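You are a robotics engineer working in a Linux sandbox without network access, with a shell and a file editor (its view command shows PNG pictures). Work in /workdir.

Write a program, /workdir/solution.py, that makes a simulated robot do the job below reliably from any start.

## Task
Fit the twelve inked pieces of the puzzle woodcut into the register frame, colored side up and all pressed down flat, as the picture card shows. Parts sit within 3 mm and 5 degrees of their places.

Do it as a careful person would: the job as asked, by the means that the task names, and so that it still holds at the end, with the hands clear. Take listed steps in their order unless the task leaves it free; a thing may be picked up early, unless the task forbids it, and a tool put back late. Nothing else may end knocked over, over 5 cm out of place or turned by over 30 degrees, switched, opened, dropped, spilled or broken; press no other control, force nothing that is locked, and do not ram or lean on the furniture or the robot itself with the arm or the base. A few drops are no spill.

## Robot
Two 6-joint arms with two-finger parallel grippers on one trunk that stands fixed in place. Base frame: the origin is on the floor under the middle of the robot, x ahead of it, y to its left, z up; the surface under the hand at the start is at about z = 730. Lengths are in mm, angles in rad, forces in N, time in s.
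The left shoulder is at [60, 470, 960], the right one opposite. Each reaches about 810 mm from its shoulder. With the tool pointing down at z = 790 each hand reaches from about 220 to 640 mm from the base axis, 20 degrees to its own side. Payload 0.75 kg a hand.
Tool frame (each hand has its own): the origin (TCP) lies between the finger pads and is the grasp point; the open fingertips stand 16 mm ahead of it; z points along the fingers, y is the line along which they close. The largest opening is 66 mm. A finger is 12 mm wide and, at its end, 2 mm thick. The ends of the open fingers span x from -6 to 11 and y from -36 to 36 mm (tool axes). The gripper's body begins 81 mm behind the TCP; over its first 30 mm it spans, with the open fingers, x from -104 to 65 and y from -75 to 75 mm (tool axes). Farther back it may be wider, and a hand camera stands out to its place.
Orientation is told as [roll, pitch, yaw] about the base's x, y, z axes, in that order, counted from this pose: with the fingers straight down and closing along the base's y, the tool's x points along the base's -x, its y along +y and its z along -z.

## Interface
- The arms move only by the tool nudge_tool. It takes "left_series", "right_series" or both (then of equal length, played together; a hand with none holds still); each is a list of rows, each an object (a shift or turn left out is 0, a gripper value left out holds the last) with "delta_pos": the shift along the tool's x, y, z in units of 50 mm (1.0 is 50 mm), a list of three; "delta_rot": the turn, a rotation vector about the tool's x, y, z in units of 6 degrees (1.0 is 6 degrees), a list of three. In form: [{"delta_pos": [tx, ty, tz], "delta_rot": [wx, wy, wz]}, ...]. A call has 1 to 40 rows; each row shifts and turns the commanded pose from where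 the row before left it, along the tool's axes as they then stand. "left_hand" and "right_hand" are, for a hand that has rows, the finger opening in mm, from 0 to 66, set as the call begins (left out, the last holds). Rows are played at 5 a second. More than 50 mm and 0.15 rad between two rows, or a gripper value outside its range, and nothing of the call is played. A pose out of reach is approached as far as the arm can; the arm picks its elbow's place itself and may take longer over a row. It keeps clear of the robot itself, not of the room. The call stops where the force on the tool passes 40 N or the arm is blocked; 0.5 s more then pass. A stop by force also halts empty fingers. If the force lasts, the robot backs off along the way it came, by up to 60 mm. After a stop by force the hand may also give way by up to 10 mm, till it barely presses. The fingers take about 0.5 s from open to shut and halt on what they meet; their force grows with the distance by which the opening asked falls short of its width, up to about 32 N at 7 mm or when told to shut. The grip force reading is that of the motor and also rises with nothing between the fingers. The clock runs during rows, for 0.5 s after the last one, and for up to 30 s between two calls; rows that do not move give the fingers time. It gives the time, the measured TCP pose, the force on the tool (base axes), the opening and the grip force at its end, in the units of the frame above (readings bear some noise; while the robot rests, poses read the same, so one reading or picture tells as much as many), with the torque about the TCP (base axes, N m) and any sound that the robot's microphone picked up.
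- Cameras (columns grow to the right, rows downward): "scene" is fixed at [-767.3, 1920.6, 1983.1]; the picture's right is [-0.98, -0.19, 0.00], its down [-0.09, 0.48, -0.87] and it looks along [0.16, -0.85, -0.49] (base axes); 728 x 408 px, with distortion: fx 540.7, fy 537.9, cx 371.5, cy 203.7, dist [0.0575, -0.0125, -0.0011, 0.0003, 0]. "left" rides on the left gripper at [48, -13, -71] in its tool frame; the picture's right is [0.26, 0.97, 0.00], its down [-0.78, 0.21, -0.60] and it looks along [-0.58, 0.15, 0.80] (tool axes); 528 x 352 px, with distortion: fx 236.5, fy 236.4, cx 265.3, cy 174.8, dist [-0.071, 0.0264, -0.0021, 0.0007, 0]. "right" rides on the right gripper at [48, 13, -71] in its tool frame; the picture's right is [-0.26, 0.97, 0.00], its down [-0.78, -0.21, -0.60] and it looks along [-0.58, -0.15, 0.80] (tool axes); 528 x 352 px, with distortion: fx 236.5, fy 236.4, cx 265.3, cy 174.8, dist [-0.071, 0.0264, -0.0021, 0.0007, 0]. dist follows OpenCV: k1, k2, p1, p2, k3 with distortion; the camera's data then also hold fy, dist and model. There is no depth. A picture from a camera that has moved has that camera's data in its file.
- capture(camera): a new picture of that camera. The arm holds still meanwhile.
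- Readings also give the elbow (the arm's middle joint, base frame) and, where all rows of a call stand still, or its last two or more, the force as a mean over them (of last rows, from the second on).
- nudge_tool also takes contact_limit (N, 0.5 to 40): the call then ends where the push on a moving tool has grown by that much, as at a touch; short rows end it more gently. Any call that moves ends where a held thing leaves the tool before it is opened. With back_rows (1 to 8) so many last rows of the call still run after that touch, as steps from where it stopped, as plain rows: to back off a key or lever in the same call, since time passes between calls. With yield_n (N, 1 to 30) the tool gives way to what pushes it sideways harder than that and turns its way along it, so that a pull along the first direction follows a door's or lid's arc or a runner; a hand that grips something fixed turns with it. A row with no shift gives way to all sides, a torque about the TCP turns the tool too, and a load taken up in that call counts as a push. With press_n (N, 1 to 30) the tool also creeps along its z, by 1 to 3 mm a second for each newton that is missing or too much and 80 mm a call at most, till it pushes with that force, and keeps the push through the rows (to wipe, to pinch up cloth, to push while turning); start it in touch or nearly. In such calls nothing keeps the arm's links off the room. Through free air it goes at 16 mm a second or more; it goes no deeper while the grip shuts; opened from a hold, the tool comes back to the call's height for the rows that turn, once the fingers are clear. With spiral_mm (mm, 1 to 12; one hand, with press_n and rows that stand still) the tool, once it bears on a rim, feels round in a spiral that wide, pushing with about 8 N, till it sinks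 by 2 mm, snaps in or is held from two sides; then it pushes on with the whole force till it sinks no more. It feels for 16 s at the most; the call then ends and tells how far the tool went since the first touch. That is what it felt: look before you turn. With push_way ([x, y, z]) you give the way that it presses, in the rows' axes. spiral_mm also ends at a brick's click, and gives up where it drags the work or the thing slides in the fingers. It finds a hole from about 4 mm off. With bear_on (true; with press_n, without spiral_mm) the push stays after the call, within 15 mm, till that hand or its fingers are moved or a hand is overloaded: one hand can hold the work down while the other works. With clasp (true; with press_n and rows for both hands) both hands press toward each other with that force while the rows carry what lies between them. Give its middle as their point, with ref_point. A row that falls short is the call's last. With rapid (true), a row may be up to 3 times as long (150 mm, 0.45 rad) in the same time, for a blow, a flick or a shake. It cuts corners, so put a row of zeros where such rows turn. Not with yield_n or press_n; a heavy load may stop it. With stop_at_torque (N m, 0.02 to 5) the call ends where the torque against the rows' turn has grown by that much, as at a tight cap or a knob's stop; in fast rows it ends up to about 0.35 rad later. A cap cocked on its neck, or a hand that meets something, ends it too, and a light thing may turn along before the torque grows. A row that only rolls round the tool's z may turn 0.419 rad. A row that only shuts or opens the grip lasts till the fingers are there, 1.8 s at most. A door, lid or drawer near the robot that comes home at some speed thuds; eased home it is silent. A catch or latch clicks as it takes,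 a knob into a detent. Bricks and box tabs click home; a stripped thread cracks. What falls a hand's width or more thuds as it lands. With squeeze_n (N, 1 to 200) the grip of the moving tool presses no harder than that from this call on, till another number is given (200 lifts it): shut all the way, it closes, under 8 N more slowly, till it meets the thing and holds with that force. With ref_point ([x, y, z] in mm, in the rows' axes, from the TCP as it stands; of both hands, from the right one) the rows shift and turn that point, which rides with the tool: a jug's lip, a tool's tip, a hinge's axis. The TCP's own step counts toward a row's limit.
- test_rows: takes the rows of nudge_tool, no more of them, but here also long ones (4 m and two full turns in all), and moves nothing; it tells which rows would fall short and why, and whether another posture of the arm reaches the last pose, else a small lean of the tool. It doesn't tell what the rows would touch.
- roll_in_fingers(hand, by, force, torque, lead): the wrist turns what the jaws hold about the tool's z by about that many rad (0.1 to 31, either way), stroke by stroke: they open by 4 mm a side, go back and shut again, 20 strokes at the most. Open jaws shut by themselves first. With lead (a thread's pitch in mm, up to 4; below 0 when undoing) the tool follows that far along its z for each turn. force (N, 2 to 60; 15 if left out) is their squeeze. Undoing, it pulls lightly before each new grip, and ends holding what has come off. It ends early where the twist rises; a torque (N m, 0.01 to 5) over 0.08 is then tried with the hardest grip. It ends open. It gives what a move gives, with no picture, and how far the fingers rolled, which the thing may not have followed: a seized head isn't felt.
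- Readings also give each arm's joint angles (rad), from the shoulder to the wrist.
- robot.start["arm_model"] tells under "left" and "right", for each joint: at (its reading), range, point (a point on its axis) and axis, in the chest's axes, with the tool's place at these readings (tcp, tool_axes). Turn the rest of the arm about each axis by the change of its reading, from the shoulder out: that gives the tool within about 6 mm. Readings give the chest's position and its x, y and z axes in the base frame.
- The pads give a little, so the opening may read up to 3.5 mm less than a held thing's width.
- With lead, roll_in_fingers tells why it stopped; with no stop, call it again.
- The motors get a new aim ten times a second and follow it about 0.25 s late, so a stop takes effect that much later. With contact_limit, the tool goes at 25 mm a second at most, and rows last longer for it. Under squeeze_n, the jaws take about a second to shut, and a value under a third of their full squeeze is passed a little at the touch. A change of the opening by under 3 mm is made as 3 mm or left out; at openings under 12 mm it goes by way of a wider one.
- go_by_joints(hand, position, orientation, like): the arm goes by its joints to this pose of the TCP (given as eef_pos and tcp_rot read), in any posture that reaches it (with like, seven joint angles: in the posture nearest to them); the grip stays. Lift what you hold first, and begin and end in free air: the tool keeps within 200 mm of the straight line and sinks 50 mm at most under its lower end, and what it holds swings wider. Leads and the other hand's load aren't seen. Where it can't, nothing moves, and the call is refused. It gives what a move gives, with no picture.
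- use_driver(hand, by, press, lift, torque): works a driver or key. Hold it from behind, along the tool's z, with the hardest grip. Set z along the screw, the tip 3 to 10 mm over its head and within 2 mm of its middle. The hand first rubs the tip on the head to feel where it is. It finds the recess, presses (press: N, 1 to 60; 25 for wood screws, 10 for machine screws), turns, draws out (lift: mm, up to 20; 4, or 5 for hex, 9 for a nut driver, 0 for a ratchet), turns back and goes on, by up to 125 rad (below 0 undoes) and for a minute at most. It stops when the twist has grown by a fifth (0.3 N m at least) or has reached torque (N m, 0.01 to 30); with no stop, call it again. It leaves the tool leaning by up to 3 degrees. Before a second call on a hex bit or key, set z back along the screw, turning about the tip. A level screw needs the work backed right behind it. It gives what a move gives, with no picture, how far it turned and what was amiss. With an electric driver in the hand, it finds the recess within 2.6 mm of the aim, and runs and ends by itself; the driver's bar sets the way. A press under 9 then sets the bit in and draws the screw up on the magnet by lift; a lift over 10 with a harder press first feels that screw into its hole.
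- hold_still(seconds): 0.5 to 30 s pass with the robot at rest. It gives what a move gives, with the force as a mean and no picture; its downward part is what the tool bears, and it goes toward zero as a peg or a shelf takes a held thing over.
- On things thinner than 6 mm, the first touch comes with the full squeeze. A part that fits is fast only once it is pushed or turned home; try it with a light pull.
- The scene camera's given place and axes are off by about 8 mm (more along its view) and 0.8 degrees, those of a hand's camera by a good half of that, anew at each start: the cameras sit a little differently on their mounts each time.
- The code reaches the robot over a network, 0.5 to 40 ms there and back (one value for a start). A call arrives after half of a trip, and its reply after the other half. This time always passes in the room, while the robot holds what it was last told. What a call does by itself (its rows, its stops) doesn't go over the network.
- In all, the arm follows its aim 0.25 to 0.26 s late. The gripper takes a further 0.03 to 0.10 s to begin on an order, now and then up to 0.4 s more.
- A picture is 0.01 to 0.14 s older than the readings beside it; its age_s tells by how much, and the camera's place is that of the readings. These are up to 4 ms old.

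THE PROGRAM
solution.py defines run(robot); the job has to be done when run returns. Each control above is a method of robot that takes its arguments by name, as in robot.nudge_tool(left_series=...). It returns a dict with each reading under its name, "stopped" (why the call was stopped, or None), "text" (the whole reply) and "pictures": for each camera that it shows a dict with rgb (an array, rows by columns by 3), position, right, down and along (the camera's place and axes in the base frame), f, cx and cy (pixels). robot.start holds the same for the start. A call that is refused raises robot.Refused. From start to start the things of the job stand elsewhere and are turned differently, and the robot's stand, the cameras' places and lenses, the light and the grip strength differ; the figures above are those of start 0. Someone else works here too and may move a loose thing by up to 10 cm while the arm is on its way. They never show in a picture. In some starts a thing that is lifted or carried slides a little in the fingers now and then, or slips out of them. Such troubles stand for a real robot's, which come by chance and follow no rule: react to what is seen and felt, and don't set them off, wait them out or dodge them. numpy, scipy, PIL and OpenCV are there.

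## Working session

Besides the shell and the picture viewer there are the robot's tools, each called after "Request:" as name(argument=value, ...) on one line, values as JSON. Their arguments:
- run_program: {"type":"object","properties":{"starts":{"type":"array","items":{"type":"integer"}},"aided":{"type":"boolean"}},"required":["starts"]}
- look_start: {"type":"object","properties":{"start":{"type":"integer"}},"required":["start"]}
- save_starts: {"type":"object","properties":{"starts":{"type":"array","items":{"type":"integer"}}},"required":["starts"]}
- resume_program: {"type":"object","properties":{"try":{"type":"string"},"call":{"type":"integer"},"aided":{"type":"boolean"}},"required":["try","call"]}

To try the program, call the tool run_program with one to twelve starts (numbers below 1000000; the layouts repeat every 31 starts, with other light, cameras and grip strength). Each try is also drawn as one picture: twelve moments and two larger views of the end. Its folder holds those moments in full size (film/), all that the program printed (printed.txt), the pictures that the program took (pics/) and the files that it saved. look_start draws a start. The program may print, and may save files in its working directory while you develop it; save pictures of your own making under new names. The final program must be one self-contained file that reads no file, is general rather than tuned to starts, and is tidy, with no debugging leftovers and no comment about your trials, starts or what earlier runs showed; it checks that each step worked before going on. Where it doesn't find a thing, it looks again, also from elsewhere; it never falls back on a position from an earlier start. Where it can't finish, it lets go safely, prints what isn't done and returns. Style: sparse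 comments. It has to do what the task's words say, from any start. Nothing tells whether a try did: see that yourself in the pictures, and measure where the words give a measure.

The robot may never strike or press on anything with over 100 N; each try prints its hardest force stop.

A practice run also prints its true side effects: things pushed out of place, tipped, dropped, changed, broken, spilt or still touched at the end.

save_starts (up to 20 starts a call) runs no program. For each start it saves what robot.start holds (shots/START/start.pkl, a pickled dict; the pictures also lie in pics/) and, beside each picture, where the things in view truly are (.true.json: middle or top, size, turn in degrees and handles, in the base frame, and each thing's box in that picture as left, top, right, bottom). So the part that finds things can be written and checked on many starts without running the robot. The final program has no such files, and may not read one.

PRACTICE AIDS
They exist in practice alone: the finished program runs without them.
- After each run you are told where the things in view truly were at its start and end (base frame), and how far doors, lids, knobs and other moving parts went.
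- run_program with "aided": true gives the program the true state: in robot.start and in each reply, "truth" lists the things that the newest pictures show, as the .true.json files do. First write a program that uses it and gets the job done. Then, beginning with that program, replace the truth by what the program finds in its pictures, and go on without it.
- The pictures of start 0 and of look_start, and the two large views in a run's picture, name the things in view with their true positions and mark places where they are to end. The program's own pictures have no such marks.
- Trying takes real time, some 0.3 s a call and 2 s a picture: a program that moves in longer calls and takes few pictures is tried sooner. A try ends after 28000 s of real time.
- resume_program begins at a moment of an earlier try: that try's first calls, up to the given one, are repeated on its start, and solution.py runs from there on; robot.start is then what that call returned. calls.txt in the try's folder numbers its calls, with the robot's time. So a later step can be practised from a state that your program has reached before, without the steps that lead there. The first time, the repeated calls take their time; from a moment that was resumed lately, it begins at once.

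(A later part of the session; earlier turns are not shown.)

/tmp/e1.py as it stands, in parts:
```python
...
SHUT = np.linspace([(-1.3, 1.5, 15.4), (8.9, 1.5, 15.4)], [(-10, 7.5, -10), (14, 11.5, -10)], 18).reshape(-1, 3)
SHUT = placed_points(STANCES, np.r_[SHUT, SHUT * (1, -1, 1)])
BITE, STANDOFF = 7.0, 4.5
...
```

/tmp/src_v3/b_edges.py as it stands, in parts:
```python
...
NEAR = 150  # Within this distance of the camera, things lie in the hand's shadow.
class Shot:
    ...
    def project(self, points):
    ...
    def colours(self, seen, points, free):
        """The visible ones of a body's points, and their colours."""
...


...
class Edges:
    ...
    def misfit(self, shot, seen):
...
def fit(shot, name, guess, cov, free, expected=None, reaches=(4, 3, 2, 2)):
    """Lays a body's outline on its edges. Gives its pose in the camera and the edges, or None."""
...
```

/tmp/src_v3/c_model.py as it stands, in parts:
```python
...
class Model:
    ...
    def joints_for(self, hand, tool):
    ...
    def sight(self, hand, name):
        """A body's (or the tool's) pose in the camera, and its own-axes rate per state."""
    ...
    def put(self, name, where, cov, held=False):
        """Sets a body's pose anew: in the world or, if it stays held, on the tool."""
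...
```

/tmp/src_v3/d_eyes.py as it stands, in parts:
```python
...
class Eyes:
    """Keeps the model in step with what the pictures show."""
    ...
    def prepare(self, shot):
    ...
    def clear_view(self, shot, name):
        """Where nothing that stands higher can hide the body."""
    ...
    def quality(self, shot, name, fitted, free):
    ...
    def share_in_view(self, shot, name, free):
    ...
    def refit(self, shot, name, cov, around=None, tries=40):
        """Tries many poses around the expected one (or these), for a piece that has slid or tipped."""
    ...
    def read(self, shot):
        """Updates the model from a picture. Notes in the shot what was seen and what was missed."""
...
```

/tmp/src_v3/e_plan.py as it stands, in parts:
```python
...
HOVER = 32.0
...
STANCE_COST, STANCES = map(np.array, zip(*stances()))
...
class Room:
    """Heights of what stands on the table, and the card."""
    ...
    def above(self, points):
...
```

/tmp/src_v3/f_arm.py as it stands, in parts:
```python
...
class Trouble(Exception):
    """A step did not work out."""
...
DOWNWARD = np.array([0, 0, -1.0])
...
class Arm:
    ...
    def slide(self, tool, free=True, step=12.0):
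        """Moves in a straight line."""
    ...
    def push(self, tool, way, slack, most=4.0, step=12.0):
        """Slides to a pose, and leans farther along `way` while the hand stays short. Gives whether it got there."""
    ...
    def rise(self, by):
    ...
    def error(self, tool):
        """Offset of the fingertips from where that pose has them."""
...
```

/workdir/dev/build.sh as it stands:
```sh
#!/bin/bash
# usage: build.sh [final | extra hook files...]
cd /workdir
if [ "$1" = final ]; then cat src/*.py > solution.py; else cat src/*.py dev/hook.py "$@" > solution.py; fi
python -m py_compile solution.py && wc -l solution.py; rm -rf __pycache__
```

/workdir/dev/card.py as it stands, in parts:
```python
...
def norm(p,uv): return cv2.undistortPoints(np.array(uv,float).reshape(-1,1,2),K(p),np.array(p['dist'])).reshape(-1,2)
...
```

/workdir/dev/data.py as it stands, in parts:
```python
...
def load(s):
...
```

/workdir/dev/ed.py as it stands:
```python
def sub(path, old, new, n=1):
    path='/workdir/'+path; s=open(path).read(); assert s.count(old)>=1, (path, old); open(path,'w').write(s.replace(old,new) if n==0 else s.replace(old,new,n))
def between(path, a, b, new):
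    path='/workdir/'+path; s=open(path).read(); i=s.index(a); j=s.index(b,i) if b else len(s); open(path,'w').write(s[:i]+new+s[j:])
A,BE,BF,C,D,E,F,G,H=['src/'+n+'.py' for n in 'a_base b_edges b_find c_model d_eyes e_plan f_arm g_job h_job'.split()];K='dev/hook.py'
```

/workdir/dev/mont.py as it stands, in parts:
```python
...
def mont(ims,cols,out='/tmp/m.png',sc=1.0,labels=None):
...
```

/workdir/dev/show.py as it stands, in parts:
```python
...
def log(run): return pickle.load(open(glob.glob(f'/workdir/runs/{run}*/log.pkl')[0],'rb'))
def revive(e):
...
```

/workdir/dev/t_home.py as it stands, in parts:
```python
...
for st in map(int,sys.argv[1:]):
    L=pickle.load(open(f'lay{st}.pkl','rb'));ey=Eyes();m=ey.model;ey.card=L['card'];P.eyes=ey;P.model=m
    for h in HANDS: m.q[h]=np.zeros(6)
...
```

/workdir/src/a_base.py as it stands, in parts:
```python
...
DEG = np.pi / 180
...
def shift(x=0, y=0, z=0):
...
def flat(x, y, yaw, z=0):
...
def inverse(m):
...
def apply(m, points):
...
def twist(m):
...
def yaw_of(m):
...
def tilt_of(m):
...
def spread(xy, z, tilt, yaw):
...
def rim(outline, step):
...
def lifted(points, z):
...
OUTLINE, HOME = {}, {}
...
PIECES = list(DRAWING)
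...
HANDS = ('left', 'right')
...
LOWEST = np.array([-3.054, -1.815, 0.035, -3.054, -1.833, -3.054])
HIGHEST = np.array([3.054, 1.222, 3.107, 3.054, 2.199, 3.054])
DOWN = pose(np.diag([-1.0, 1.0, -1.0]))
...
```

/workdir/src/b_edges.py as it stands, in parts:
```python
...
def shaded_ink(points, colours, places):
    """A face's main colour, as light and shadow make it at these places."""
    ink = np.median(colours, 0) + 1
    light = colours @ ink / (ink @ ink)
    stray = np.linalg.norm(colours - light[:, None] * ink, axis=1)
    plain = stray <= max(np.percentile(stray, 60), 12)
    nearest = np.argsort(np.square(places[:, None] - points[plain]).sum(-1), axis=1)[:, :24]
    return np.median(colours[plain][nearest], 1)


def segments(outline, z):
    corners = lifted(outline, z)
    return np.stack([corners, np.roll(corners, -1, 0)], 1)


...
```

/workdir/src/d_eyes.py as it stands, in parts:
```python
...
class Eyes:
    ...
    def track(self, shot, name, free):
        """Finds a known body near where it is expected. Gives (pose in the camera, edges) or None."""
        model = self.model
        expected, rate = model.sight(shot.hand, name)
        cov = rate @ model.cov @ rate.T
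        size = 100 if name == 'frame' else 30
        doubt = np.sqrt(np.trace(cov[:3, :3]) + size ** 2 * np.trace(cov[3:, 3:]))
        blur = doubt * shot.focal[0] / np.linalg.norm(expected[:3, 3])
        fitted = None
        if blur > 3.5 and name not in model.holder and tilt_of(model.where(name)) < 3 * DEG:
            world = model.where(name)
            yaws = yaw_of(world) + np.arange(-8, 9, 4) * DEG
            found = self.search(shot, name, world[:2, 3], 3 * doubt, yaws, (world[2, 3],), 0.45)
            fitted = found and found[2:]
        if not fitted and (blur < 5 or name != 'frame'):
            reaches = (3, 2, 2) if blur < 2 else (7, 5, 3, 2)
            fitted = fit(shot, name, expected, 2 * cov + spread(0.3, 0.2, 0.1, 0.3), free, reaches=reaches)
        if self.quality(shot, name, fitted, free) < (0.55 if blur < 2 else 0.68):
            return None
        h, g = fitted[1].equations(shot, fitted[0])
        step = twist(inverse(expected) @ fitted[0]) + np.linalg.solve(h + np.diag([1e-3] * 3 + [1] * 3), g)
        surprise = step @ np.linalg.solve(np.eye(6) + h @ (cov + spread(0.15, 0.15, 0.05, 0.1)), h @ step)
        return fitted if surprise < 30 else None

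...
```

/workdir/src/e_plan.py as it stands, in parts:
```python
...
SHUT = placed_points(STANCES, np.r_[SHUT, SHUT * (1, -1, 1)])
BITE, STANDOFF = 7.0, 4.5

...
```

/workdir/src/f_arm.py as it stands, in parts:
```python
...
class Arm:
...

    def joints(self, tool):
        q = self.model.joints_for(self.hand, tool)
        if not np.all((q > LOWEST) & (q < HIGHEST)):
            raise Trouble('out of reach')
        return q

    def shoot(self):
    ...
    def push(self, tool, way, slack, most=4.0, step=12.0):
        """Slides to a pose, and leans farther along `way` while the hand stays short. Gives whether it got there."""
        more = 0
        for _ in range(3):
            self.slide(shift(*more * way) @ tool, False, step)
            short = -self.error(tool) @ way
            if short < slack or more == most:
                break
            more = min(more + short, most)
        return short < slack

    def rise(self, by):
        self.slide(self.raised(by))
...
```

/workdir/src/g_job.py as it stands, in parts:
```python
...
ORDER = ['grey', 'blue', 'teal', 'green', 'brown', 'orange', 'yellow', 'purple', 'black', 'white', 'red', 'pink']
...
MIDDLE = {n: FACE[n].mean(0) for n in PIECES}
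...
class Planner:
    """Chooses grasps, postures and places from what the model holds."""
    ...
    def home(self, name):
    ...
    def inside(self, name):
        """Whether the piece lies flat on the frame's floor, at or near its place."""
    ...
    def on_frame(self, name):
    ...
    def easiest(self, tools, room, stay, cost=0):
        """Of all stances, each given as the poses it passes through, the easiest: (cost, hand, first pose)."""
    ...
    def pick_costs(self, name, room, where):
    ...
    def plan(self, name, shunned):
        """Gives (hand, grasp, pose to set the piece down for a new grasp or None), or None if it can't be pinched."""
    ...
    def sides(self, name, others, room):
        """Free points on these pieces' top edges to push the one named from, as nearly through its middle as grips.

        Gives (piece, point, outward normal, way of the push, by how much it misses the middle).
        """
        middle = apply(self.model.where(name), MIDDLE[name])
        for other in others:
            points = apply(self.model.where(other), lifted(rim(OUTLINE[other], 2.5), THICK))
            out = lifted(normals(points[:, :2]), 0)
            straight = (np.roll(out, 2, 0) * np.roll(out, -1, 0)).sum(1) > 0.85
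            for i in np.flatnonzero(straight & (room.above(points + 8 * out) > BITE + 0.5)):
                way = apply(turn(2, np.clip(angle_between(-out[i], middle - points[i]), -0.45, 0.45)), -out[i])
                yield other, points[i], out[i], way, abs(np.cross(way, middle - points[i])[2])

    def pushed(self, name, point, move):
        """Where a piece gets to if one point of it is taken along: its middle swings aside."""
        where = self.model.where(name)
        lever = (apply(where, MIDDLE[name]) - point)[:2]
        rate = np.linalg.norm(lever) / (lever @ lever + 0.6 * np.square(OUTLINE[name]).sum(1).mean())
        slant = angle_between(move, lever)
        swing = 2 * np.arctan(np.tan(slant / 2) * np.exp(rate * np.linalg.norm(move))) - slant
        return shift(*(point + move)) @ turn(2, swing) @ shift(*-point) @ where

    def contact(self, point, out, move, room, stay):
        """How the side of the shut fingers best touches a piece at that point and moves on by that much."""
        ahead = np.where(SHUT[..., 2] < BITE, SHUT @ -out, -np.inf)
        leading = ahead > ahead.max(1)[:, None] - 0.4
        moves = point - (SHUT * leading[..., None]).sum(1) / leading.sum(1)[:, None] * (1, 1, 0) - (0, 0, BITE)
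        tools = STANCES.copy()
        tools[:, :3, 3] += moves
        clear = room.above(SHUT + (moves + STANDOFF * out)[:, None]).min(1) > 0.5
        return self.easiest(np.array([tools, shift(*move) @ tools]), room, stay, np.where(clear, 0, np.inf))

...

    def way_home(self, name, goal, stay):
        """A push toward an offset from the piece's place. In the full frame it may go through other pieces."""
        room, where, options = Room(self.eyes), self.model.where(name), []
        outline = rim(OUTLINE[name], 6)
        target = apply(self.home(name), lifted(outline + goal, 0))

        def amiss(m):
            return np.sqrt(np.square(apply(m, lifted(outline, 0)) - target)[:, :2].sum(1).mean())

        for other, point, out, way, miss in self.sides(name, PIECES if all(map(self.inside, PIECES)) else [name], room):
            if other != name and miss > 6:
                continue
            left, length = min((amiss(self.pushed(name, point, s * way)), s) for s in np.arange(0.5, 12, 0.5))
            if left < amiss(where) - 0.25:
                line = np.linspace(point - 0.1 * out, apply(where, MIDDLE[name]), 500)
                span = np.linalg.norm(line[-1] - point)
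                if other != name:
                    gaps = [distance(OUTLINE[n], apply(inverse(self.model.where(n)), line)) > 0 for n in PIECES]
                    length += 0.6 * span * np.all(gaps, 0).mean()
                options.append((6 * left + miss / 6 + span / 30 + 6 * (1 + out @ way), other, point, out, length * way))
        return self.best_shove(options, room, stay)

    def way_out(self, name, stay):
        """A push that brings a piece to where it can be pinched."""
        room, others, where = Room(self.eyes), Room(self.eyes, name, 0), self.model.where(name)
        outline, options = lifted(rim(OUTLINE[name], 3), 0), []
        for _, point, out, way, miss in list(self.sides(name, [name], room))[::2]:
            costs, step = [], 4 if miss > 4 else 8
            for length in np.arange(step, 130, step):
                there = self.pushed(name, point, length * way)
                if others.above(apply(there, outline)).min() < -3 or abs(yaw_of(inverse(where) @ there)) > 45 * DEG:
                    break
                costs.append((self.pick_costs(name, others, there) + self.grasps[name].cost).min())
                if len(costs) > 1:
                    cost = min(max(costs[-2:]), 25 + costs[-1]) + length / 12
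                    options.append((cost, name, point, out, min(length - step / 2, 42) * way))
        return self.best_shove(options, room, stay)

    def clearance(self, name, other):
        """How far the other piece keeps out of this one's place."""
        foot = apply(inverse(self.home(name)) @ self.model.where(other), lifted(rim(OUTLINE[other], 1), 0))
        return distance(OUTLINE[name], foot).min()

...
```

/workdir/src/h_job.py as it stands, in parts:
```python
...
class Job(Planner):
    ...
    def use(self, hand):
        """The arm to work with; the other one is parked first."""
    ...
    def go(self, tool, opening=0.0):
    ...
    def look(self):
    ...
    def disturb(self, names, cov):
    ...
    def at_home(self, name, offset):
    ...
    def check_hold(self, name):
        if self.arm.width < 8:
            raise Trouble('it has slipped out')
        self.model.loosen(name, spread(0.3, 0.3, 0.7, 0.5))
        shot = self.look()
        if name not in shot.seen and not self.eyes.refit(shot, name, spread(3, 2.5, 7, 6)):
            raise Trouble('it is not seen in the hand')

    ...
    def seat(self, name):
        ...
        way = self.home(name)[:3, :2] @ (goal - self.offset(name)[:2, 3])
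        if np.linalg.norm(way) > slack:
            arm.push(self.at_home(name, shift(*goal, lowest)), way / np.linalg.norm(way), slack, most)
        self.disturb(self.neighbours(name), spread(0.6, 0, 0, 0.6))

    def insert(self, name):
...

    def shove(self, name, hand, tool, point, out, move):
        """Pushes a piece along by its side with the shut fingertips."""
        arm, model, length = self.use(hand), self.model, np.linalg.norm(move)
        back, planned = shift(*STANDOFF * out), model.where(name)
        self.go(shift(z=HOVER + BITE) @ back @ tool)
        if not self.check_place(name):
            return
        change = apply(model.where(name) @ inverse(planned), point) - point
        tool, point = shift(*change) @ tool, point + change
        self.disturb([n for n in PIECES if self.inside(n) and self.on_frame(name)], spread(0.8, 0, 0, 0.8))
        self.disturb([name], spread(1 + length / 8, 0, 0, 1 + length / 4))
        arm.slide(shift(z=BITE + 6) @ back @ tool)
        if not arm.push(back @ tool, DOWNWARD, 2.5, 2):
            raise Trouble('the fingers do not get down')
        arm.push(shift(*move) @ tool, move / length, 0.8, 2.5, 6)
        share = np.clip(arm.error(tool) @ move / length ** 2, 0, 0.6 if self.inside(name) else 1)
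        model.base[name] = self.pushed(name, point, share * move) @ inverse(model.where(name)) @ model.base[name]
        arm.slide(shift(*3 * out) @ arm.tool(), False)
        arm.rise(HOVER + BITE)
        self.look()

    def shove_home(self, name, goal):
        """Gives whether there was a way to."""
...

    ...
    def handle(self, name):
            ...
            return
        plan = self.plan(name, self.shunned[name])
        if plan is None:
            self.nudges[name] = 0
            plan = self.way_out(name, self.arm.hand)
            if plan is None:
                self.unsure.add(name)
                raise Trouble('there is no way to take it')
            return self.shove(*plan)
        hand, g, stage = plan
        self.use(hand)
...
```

View /tmp/m.png

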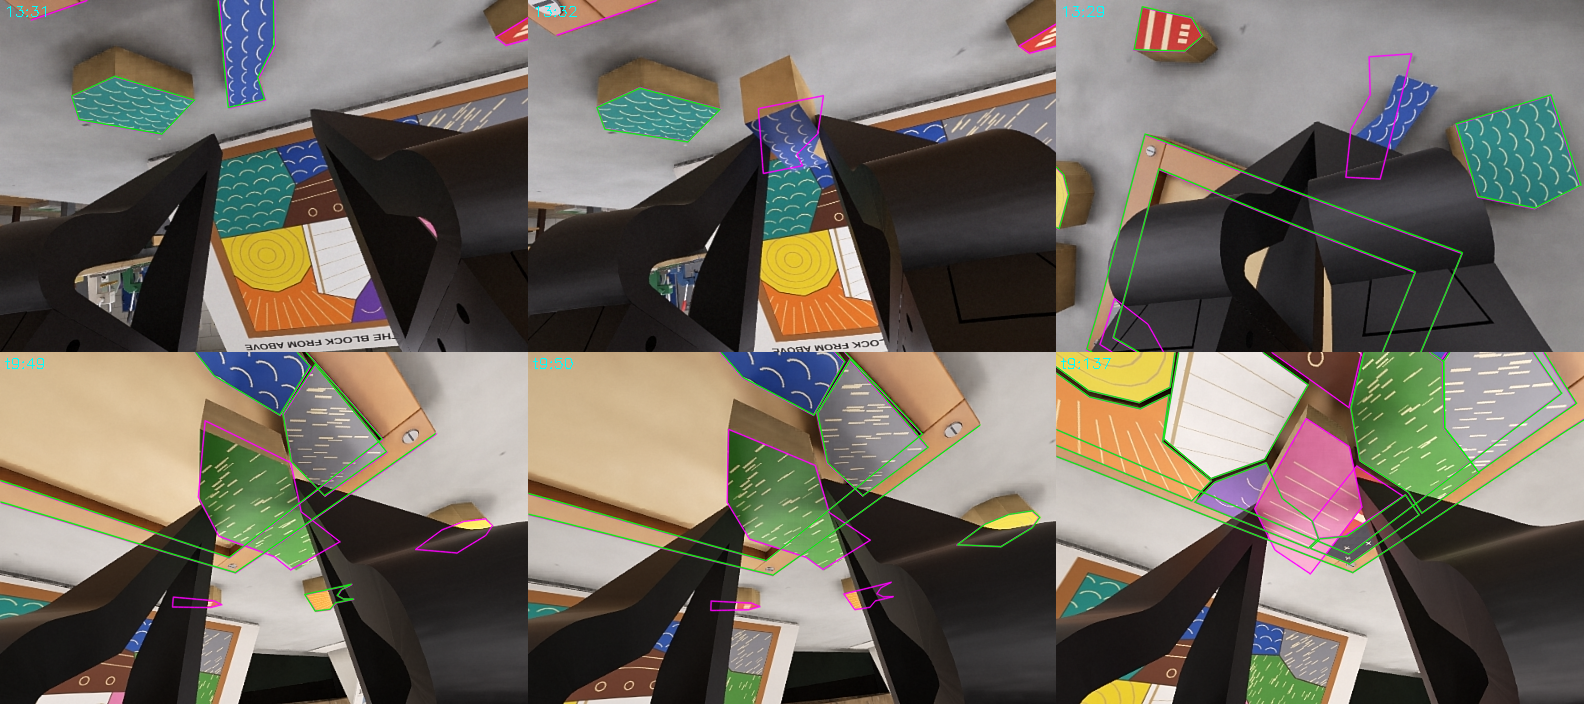

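```bash
cd /workdir/dev; export OMP_NUM_THREADS=1 OPENBLAS_NUM_THREADS=1; cat > t_dbg.py <<'EOF'
from show import *
ims=[]
for a in sys.argv[1:]:
    run,n,name=a.split(':');e={e['n']:e for e in log(run) if e['kind']=='pic'}[int(n)]
    ey,sh=revive(e);m=ey.model;ey.prepare(sh);free=ey.clear_view(sh,name)
    exp,rate=m.sight(sh.hand,name);cov=rate@m.cov@rate.T
    f=fit(sh,name,exp,2*cov+spread(.3,.2,.1,.3),free,reaches=(7,5,3,2))
    E=f[1];print(a,'q',ey.quality(sh,name,f,free),'vis',E.visible,'found',len(E.points),'tot',E.total,'hit',np.exp(-.5*(E.misfit(sh,f[0])/.7)**2).sum().round(1),twist(inverse(exp)@f[0]))
    sc=4;im=cv2.resize(np.uint8(sh.rgb*(0.6+0.4*free[...,None])),None,fx=sc,fy=sc,interpolation=cv2.INTER_CUBIC)
    for p,r in zip(E.pixels,E.misfit(sh,f[0])): cv2.circle(im,tuple(np.int32((p+.5)*sc)),3,(0,255,255) if abs(r)<.7 else (255,0,0),-1)
    c=np.int32(sh.project(apply(f[0],MIDDLE[name]))*sc);x0=np.clip(c[0]-400,0,528*sc-800);y0=np.clip(c[1]-400,0,352*sc-800);ims.append(im[y0:y0+800,x0:x0+800])
mont(ims,2)
EOF
python t_dbg.py 022_start9:50:green 022_start9:137:pink
```

```text
022_start9:50:green q 0.5501699010572965 vis 42 found 31 tot 81 hit 26.6 [ 0.05 -0.13  0.09 -0.    0.   -0.  ]
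022_start9:137:pink q 0.6274675263685449 vis 46 found 29 tot 65 hit 28.9 [ 0.02 -0.1   0.08 -0.   -0.    0.  ]
```

View /tmp/m.png

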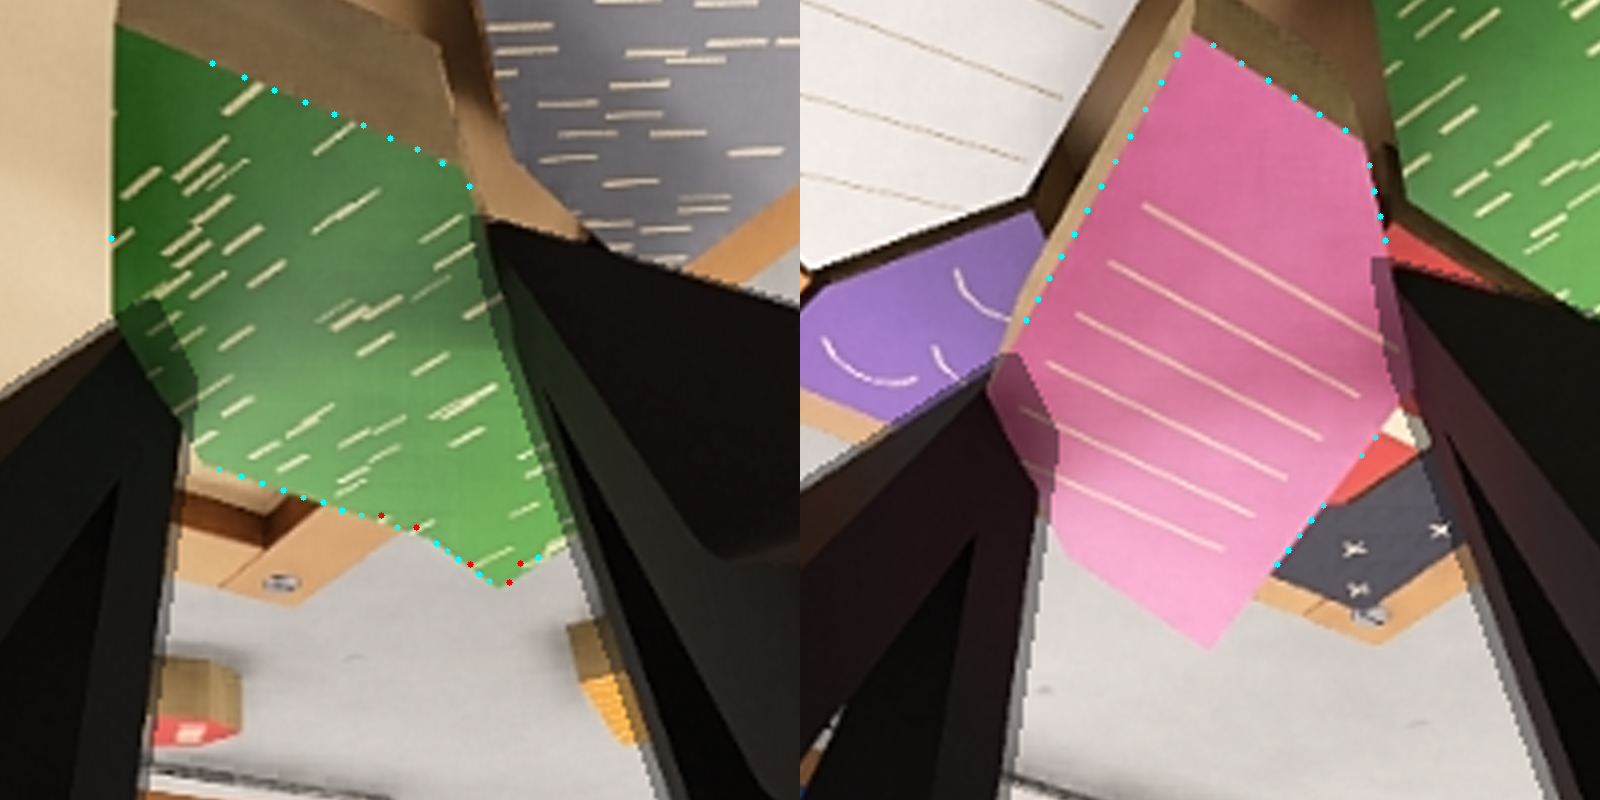

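```bash
cd /workdir/dev; export OMP_NUM_THREADS=1 OPENBLAS_NUM_THREADS=1; cat > t_reg.py <<'EOF'
from show import *
# tracking quality of near pieces at the final estimate, and at deliberately wrong poses
rng=np.random.default_rng(0);Q={};W={}
for run in sys.argv[1:]:
    for e in [e for e in log(run) if e['kind']=='pic' and 'after' in e][::2]:
        ey,sh=revive(e);m=ey.model;ey.prepare(sh)
        for name in PIECES:
            if name not in m.base or m.holder.get(name,sh.hand)!=sh.hand: continue
            exp,rate=m.sight(sh.hand,name)
            if np.linalg.norm(exp[:3,3])>NEAR or ey.share_in_view(sh,name,sh.free)<.35: continue
            free=ey.clear_view(sh,name)
            if ey.share_in_view(sh,name,free)<.35: continue
            cov=rate@m.cov@rate.T
            f=fit(sh,name,exp,2*cov+spread(.3,.2,.1,.3),free,reaches=(7,5,3,2))
            Q.setdefault((name in m.holder),[]).append(ey.quality(sh,name,f,free))
            a=rng.uniform(0,7);bad=exp@flat(9*np.cos(a),9*np.sin(a),rng.choice([-1,1])*25*DEG)
            f=fit(sh,name,bad,spread(1,1,2,2),free,reaches=(7,5,3,2))
            W.setdefault((name in m.holder),[]).append(ey.quality(sh,name,f,free) if f and abs(yaw_of(inverse(exp)@f[0]))>10*DEG else 0)
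for k in Q:
    q=np.array(Q[k]);w=np.array(W[k]);print('held' if k else 'lying',len(q),'pct',np.percentile(q,[2,5,10,25,50]),'<.68:',(q<.68).sum(),'wrong',np.percentile(w,[90,99,100]),(w>.55).sum())
EOF
R="022_start9 022_start13 022_start6 021_start4 021_start1"; python t_reg.py $R
cat > /tmp/e5.py <<'EOF'
import sys; sys.path.insert(0,'/workdir/dev')
from ed import *
sub(BE,'''"""A face's main colour, as light and shadow make it at these places."""''','''"""A face's main colour, as light, shadow and sheen make it at these places."""''')
sub(BE,'''    plain = stray <= max(np.percentile(stray, 60), 12)
''','''    smooth = plain = stray <= max(np.percentile(stray, 60), 12)
    x, y = points[:, :2].T / 30
    terms = np.c_[x ** 0, x, y, x * x, x * y, y * y]
    for _ in range(3):
        stray = np.linalg.norm(colours - terms @ np.linalg.lstsq(terms[smooth], colours[smooth], rcond=1e-3)[0], axis=1)
        smooth = stray <= np.clip(2 * np.median(stray), 14, 30)
    plain = plain | smooth
''')
EOF
python /tmp/e5.py; python t_reg.py $R; python t_dbg.py 022_start9:50:green 022_start9:137:pink
```

```text
lying 372 pct [0.74 0.82 0.9  0.95 0.98] <.68: 6 wrong [0.25 0.38 0.44] 0
held 185 pct [0.61 0.72 0.89 0.94 0.97] <.68: 6 wrong [0.21 0.27 0.36] 0
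lying 372 pct [0.74 0.82 0.9  0.95 0.98] <.68: 5 wrong [0.25 0.38 0.44] 0
held 185 pct [0.64 0.82 0.9  0.94 0.97] <.68: 5 wrong [0.2  0.27 0.36] 0
022_start9:50:green q 0.5501552656539148 vis 42 found 31 tot 81 hit 26.6 [ 0.05 -0.14  0.09 -0.    0.   -0.  ]
022_start9:137:pink q 0.9952012222176789 vis 46 found 46 tot 65 hit 45.8 [-0.02 -0.15  0.04 -0.    0.    0.  ]
```

```bash
cd /workdir/dev; export OMP_NUM_THREADS=1 OPENBLAS_NUM_THREADS=1; cat > /tmp/e6.py <<'EOF'
import sys; sys.path.insert(0,'/workdir/dev')
from ed import *
between(BE,'''    x, y = points[:, :2].T / 30''','def segments','''    x, y = np.r_[points, places][:, :2].T / 30
    terms, beyond = np.split(np.c_[x ** 0, x, y, x * x, x * y, y * y], [len(points)])
    for _ in range(3):
        field = np.linalg.lstsq(terms[smooth], colours[smooth], rcond=1e-3)[0]
        stray = np.linalg.norm(colours - terms @ field, axis=1)
        smooth = stray <= np.clip(2 * np.median(stray), 14, 30)
    plain = plain | smooth
    nearest = np.argsort(np.square(places[:, None] - points[plain]).sum(-1), axis=1)[:, :24]
    trend = (beyond - terms[plain][nearest].mean(1)) @ field
    return np.median(colours[plain][nearest], 1) + trend.clip(-20, 20)


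''')
sub(D,"< (0.55 if blur < 2 else 0.68):","< (0.55 if blur < 2 or name in model.holder else 0.68):")
EOF
python /tmp/e6.py; R="022_start9 022_start13 022_start6 021_start4 021_start1"; python t_reg.py $R; python t_dbg.py 022_start9:50:green 022_start9:137:pink
```

```text
lying 372 pct [0.78 0.84 0.9  0.95 0.98] <.68: 5 wrong [0.26 0.41 0.5 ] 0
held 185 pct [0.65 0.83 0.89 0.94 0.97] <.68: 5 wrong [0.21 0.28 0.36] 0
022_start9:50:green q 0.9155614290865957 vis 43 found 39 tot 81 hit 36.2 [ 0.18 -0.28  0.19 -0.01  0.    0.  ]
022_start9:137:pink q 0.90867500105713 vis 46 found 42 tot 65 hit 41.8 [-0.01 -0.13  0.03 -0.    0.    0.  ]
```

```bash
cd /workdir; cat > /tmp/e7.py <<'EOF'
import sys; sys.path.insert(0,'/workdir/dev')
from ed import *
sub(E,"BITE, STANDOFF = 7.0, 4.5","BITES, STANDOFF = (7.0, 12.0), 4.5")
sub(G,"> BITE + 0.5))","> BITES[0] + 0.5))")
sub(G,"lever @ lever + 0.6 *","lever @ lever + 1.5 *")
between(G,"    def contact(self","    def way_home",'''    def contact(self, point, out, move, room, stay, bite):
        """How the shut fingers, so deep beside a piece, best push it at that point. An overhanging side would climb."""
        ahead, deep = (np.where(SHUT[..., 2] < z, SHUT @ -out, -np.inf) for z in (bite, bite - 4))
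        leading = ahead > ahead.max(1)[:, None] - 0.4
        moves = point - (SHUT * leading[..., None]).sum(1) / leading.sum(1)[:, None] * (1, 1, 0) - (0, 0, bite)
        tools = STANCES.copy()
        tools[:, :3, 3] += moves
        clear = room.above(SHUT + (moves + STANDOFF * out)[:, None]).min(1) > 0.5
        cost = np.where(clear, 0.6 * (ahead.max(1) - deep.max(1)) ** 2 + 8 / bite, np.inf)
        return self.easiest(np.array([tools, shift(*move) @ tools]), room, stay, cost)

    def best_shove(self, options, room, stay, limit=np.inf):
        """The best of the options (cost, piece, point, normal, move) as (piece, hand, pose, point, normal, move)."""
        best = (limit, None)
        for (cost, other, *push), bite in product(sorted(options, key=lambda option: option[0])[:100], BITES):
            if cost < best[0] - 1:
                more, hand, tool = self.contact(*push, room, stay, bite)
                best = min(best, (cost + 0.5 * more, (other, hand, tool, *push)), key=lambda option: option[0])
        return best[1]

''')
between(G,"    def way_out(self","    def clearance",'''    def ease(self, name, room, where):
        return (self.pick_costs(name, room, where) + self.grasps[name].cost).min()

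    def way_out(self, name, stay):
        """A push that brings a piece to where it can be pinched better, if it is hard to take as it lies."""
        room, others, where = Room(self.eyes), Room(self.eyes, name, 0), self.model.where(name)
        outline, options, now = lifted(rim(OUTLINE[name], 3), 0), [], self.ease(name, Room(self.eyes, name), where)
        if now < 10:
            return None
        for _, point, out, way, miss in list(self.sides(name, [name], room))[::2]:
            costs, step = [], 5 if miss > 4 else 8
            for length in np.arange(step, 130, step):
                there = self.pushed(name, point, length * way)
                if others.above(apply(there, outline)).min() < -3 or abs(yaw_of(inverse(where) @ there)) > 40 * DEG:
                    break
                costs.append(self.ease(name, others, there))
                if len(costs) > 1:
                    cost = min(max(costs[-2:]), 25 + costs[-1]) + length / 15
                    options.append((cost, name, point, out, min(length - step / 2, 42) * way))
        return self.best_shove(options, room, stay, now + 2)

''')
between(H,"    def shove(self","    def shove_home",'''    def shove(self, name, hand, tool, point, out, move):
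        """Pushes a piece along by its side with the shut fingertips."""
        arm, model, length = self.use(hand), self.model, np.linalg.norm(move)
        back, planned = shift(*STANDOFF * out), model.where(name)
        self.go(shift(z=HOVER + 12) @ back @ tool)
        if self.look().missed.get(name, 0) > 0.6 or (name in self.unsure and not self.on_frame(name)):
            return self.disturb([name], spread(2, 0, 0, 2))
        change = apply(model.where(name) @ inverse(planned), point) - point
        tool, point = shift(*change) @ tool, point + change
        self.disturb([n for n in PIECES if self.inside(n) and self.on_frame(name)], spread(0.8, 0, 0, 0.8))
        self.disturb([name], spread(1 + length / 8, 0, 0, 1 + length / 4))
        arm.slide(shift(z=17) @ back @ tool)
        if not arm.push(back @ tool, DOWNWARD, 2.5, 2):
            raise Trouble('the fingers do not get down')
        arm.push(shift(*move) @ tool, move / length, 0.8, 2.5, 6)
        share = np.clip(arm.error(tool) @ move / length ** 2, 0, 0.6 if self.inside(name) else 1)
        model.base[name] = self.pushed(name, point, share * move) @ inverse(model.where(name)) @ model.base[name]
        arm.slide(shift(*3 * out) @ arm.tool(), False)
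        arm.rise(HOVER + 12)
        self.look()

''')
sub(H," or (name in self.unsure and not self.on_frame(name)):",":")
between(H,"        plan = self.plan(name, self.shunned[name])","        hand, g, stage = plan",'''        plan = self.plan(name, self.shunned[name])
        shove = self.way_out(name, self.arm.hand) if plan is None or self.tries[name] < 3 else None
        if shove:
            self.nudges[name] = 0
            return self.shove(*shove)
        if plan is None:
            self.unsure.add(name)
            raise Trouble('there is no way to take it')
''')
sub(H,'''        if name not in shot.seen and not self.eyes.refit(shot, name, spread(3, 2.5, 7, 6)):
''','''        slips = spread(3, 2.5, 7, 6), spread(6, 3, 14, 15)
        if name not in shot.seen and not any(self.eyes.refit(shot, name, slip) for slip in slips):
''')
sub(F,'''    def joints(self, tool):
        q = self.model.joints_for(self.hand, tool)
        if not np.all((q > LOWEST) & (q < HIGHEST)):
            raise Trouble('out of reach')
        return q
''','''    def reaches(self, tool):
        q = self.model.joints_for(self.hand, tool)
        return np.all((q > LOWEST) & (q < HIGHEST))

    def joints(self, tool):
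        if not self.reaches(tool):
            raise Trouble('out of reach')
        return self.model.joints_for(self.hand, tool)
''')
sub(F,'''            if short < slack or more == most:
                break
            more = min(more + short, most)
''','''            if short < slack or more == most:
                break
            more = min(more + short, most)
            if not self.reaches(shift(*more * way) @ tool):
                break
''')
sub(H,'''        if np.linalg.norm(way) > slack:
            arm.push(self.at_home(name, shift(*goal, lowest)), way / np.linalg.norm(way), slack, most)
''','''        tool = self.at_home(name, shift(*goal, lowest))
        if np.linalg.norm(way) > slack and arm.reaches(tool):
            arm.push(tool, way / np.linalg.norm(way), slack, most)
''')
EOF
python /tmp/e7.py && dev/build.sh; cd dev; export OMP_NUM_THREADS=1 OPENBLAS_NUM_THREADS=1; cat > t_way.py <<'EOF'
from env import *
ey=Eyes();P=Planner(ey)
for st in map(int,sys.argv[1:]):
    L=pickle.load(open(f'lay{st}.pkl','rb'));ey=Eyes();m=ey.model;ey.card=L['card'];P.eyes=ey;P.model=m
    for h in HANDS: m.q[h]=np.zeros(6)
    for n,W in L['W'].items(): m.put(n,W,0)
    for n in ORDER:
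        if n not in m.base: continue
        for k in range(4):
            e=P.ease(n,Room(ey,n),m.where(n))
            if e<10 and not k: break
            t=time.time();w=P.way_out(n,'left')
            print(st,n,m.where(n)[:2,3].round(),'ease',round(e,1),w and (w[1],w[5].round(),round(tilt_of(w[2]@DOWN)/DEG),'turn',round(yaw_of(inverse(m.where(n))@P.pushed(n,w[3],w[5]))/DEG)),round(time.time()-t,1))
            if not w: break
            m.put(n,P.pushed(n,w[3],w[5]),0)
        m.put(n,P.home(n),0)
EOF
python t_way.py 1 2 3 4 5 6 7 8 9 11 13 15 16 17 18 19;  python t_home.py 18; python - <<'EOF'
from show import *
e={e['n']:e for e in log('022_start13') if e['kind']=='pic'}[32];ey,sh=revive(e);ey.read(sh);b=ey.model.where('blue');t=time.time();print(ey.refit(sh,'blue',spread(6,3,14,15)),time.time()-t,twist(inverse(b)@ey.model.where('blue')),e['truth']['blue'])
EOF
```

```text
2118 solution.py
4 blue [601. -56.] ease inf ('right', array([-22.,   6.,   0.]), 32, 'turn', -13) 3.4
4 blue [586. -47.] ease inf ('right', array([ 1., 12.,  0.]), 24, 'turn', 0) 3.9
4 blue [588. -35.] ease 5.5 None 0.0
6 red [585. -29.] ease inf ('right', array([ 8., 18.,  0.]), 28, 'turn', 0) 3.2
6 red [593. -11.] ease 7.4 None 0.0
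9 purple [ 318. -100.] ease inf ('left', array([ -5., -11.,   0.]), 16, 'turn', 0) 0.6
9 purple [ 313. -110.] ease 2.7 None 0.0
13 blue [614. -39.] ease inf ('right', array([  9., -41.,   0.]), 36, 'turn', 23) 2.9
13 blue [628. -67.] ease 3.6 None 0.0
18 grey [2.5 2.5] 0.2 -> ('left', 8, array([-1.45, -1.32]), np.float64(0.2)) 0.1
18 blue [2.5 2.5] -0.2 -> ('left', 12, array([-1.16, -1.58]), np.float64(-0.5)) 0.2
18 teal [-2.5  2.5] 1.0 -> ('left', 24, array([ 1.22, -1.55]), np.float64(1.0)) 0.1
18 green [2.5 2.5] 0.2 -> ('left', 12, array([-1.29, -1.48]), np.float64(0.2)) 0.1
18 brown [0.  2.5] -0.8 -> ('left', 32, array([-0.27, -1.49]), np.float64(-0.8)) 0.1
18 orange [-2.5 -2.5] 0.5 -> ('left', 32, array([1.62, 0.8 ]), np.float64(-0.6)) 0.2
18 yellow [-2.5   0.12] 2.0 -> ('left', 28, array([1.5 , 0.06]), np.float64(2.0)) 0.1
18 purple [-2.5 -2.5] 1.4 -> ('left', 24, array([1.41, 1.51]), np.float64(-0.3)) 0.1
18 black [ 2.5 -2.5] -1.1 -> ('left', 24, array([-2.16,  0.44]), np.float64(-1.4)) 0.1
18 white [-2.5 -0. ] -1.9 -> ('left', 24, array([ 1.5 , -0.07]), np.float64(-1.9)) 0.1
18 red [2.5  0.83] -0.9 -> ('left', 28, array([-1.35, -0.25]), np.float64(-0.9)) 0.1
18 full pink (-2.1, 1.7) ('black', 'left', 16, array([ 2.26, -1.09,  0.  ])) 0.4
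18 full pink (2, -2) ('blue', 'left', 16, array([-1.13,  2.35, -0.  ])) 0.5
18 full brown (-2, 2) ('black', 'left', 16, array([ 4.68, -2.26,  0.  ])) 0.6
18 full white (-2.6, -1) ('green', 'left', 16, array([ 2.52,  0.83, -0.  ])) 0.5
18 full green (2.6, 0) ('teal', 'right', 16, array([-2.5 ,  0.02, -0.  ])) 0.6
18 full red (2.4, -1) ('teal', 'right', 16, array([-4.11,  1.53, -0.  ])) 0.7
False 0.9478156566619873 [0. 0. 0. 0. 0. 0.] {'name': 'blue woodcut piece', 'centre': [621.0, -50.0, 778.0], 'size': [77.0, 23.0, 18.0], 'yaw': 2.0, 'tilt': 1, 'foot_top_z': [769.0, 787.0]}
```

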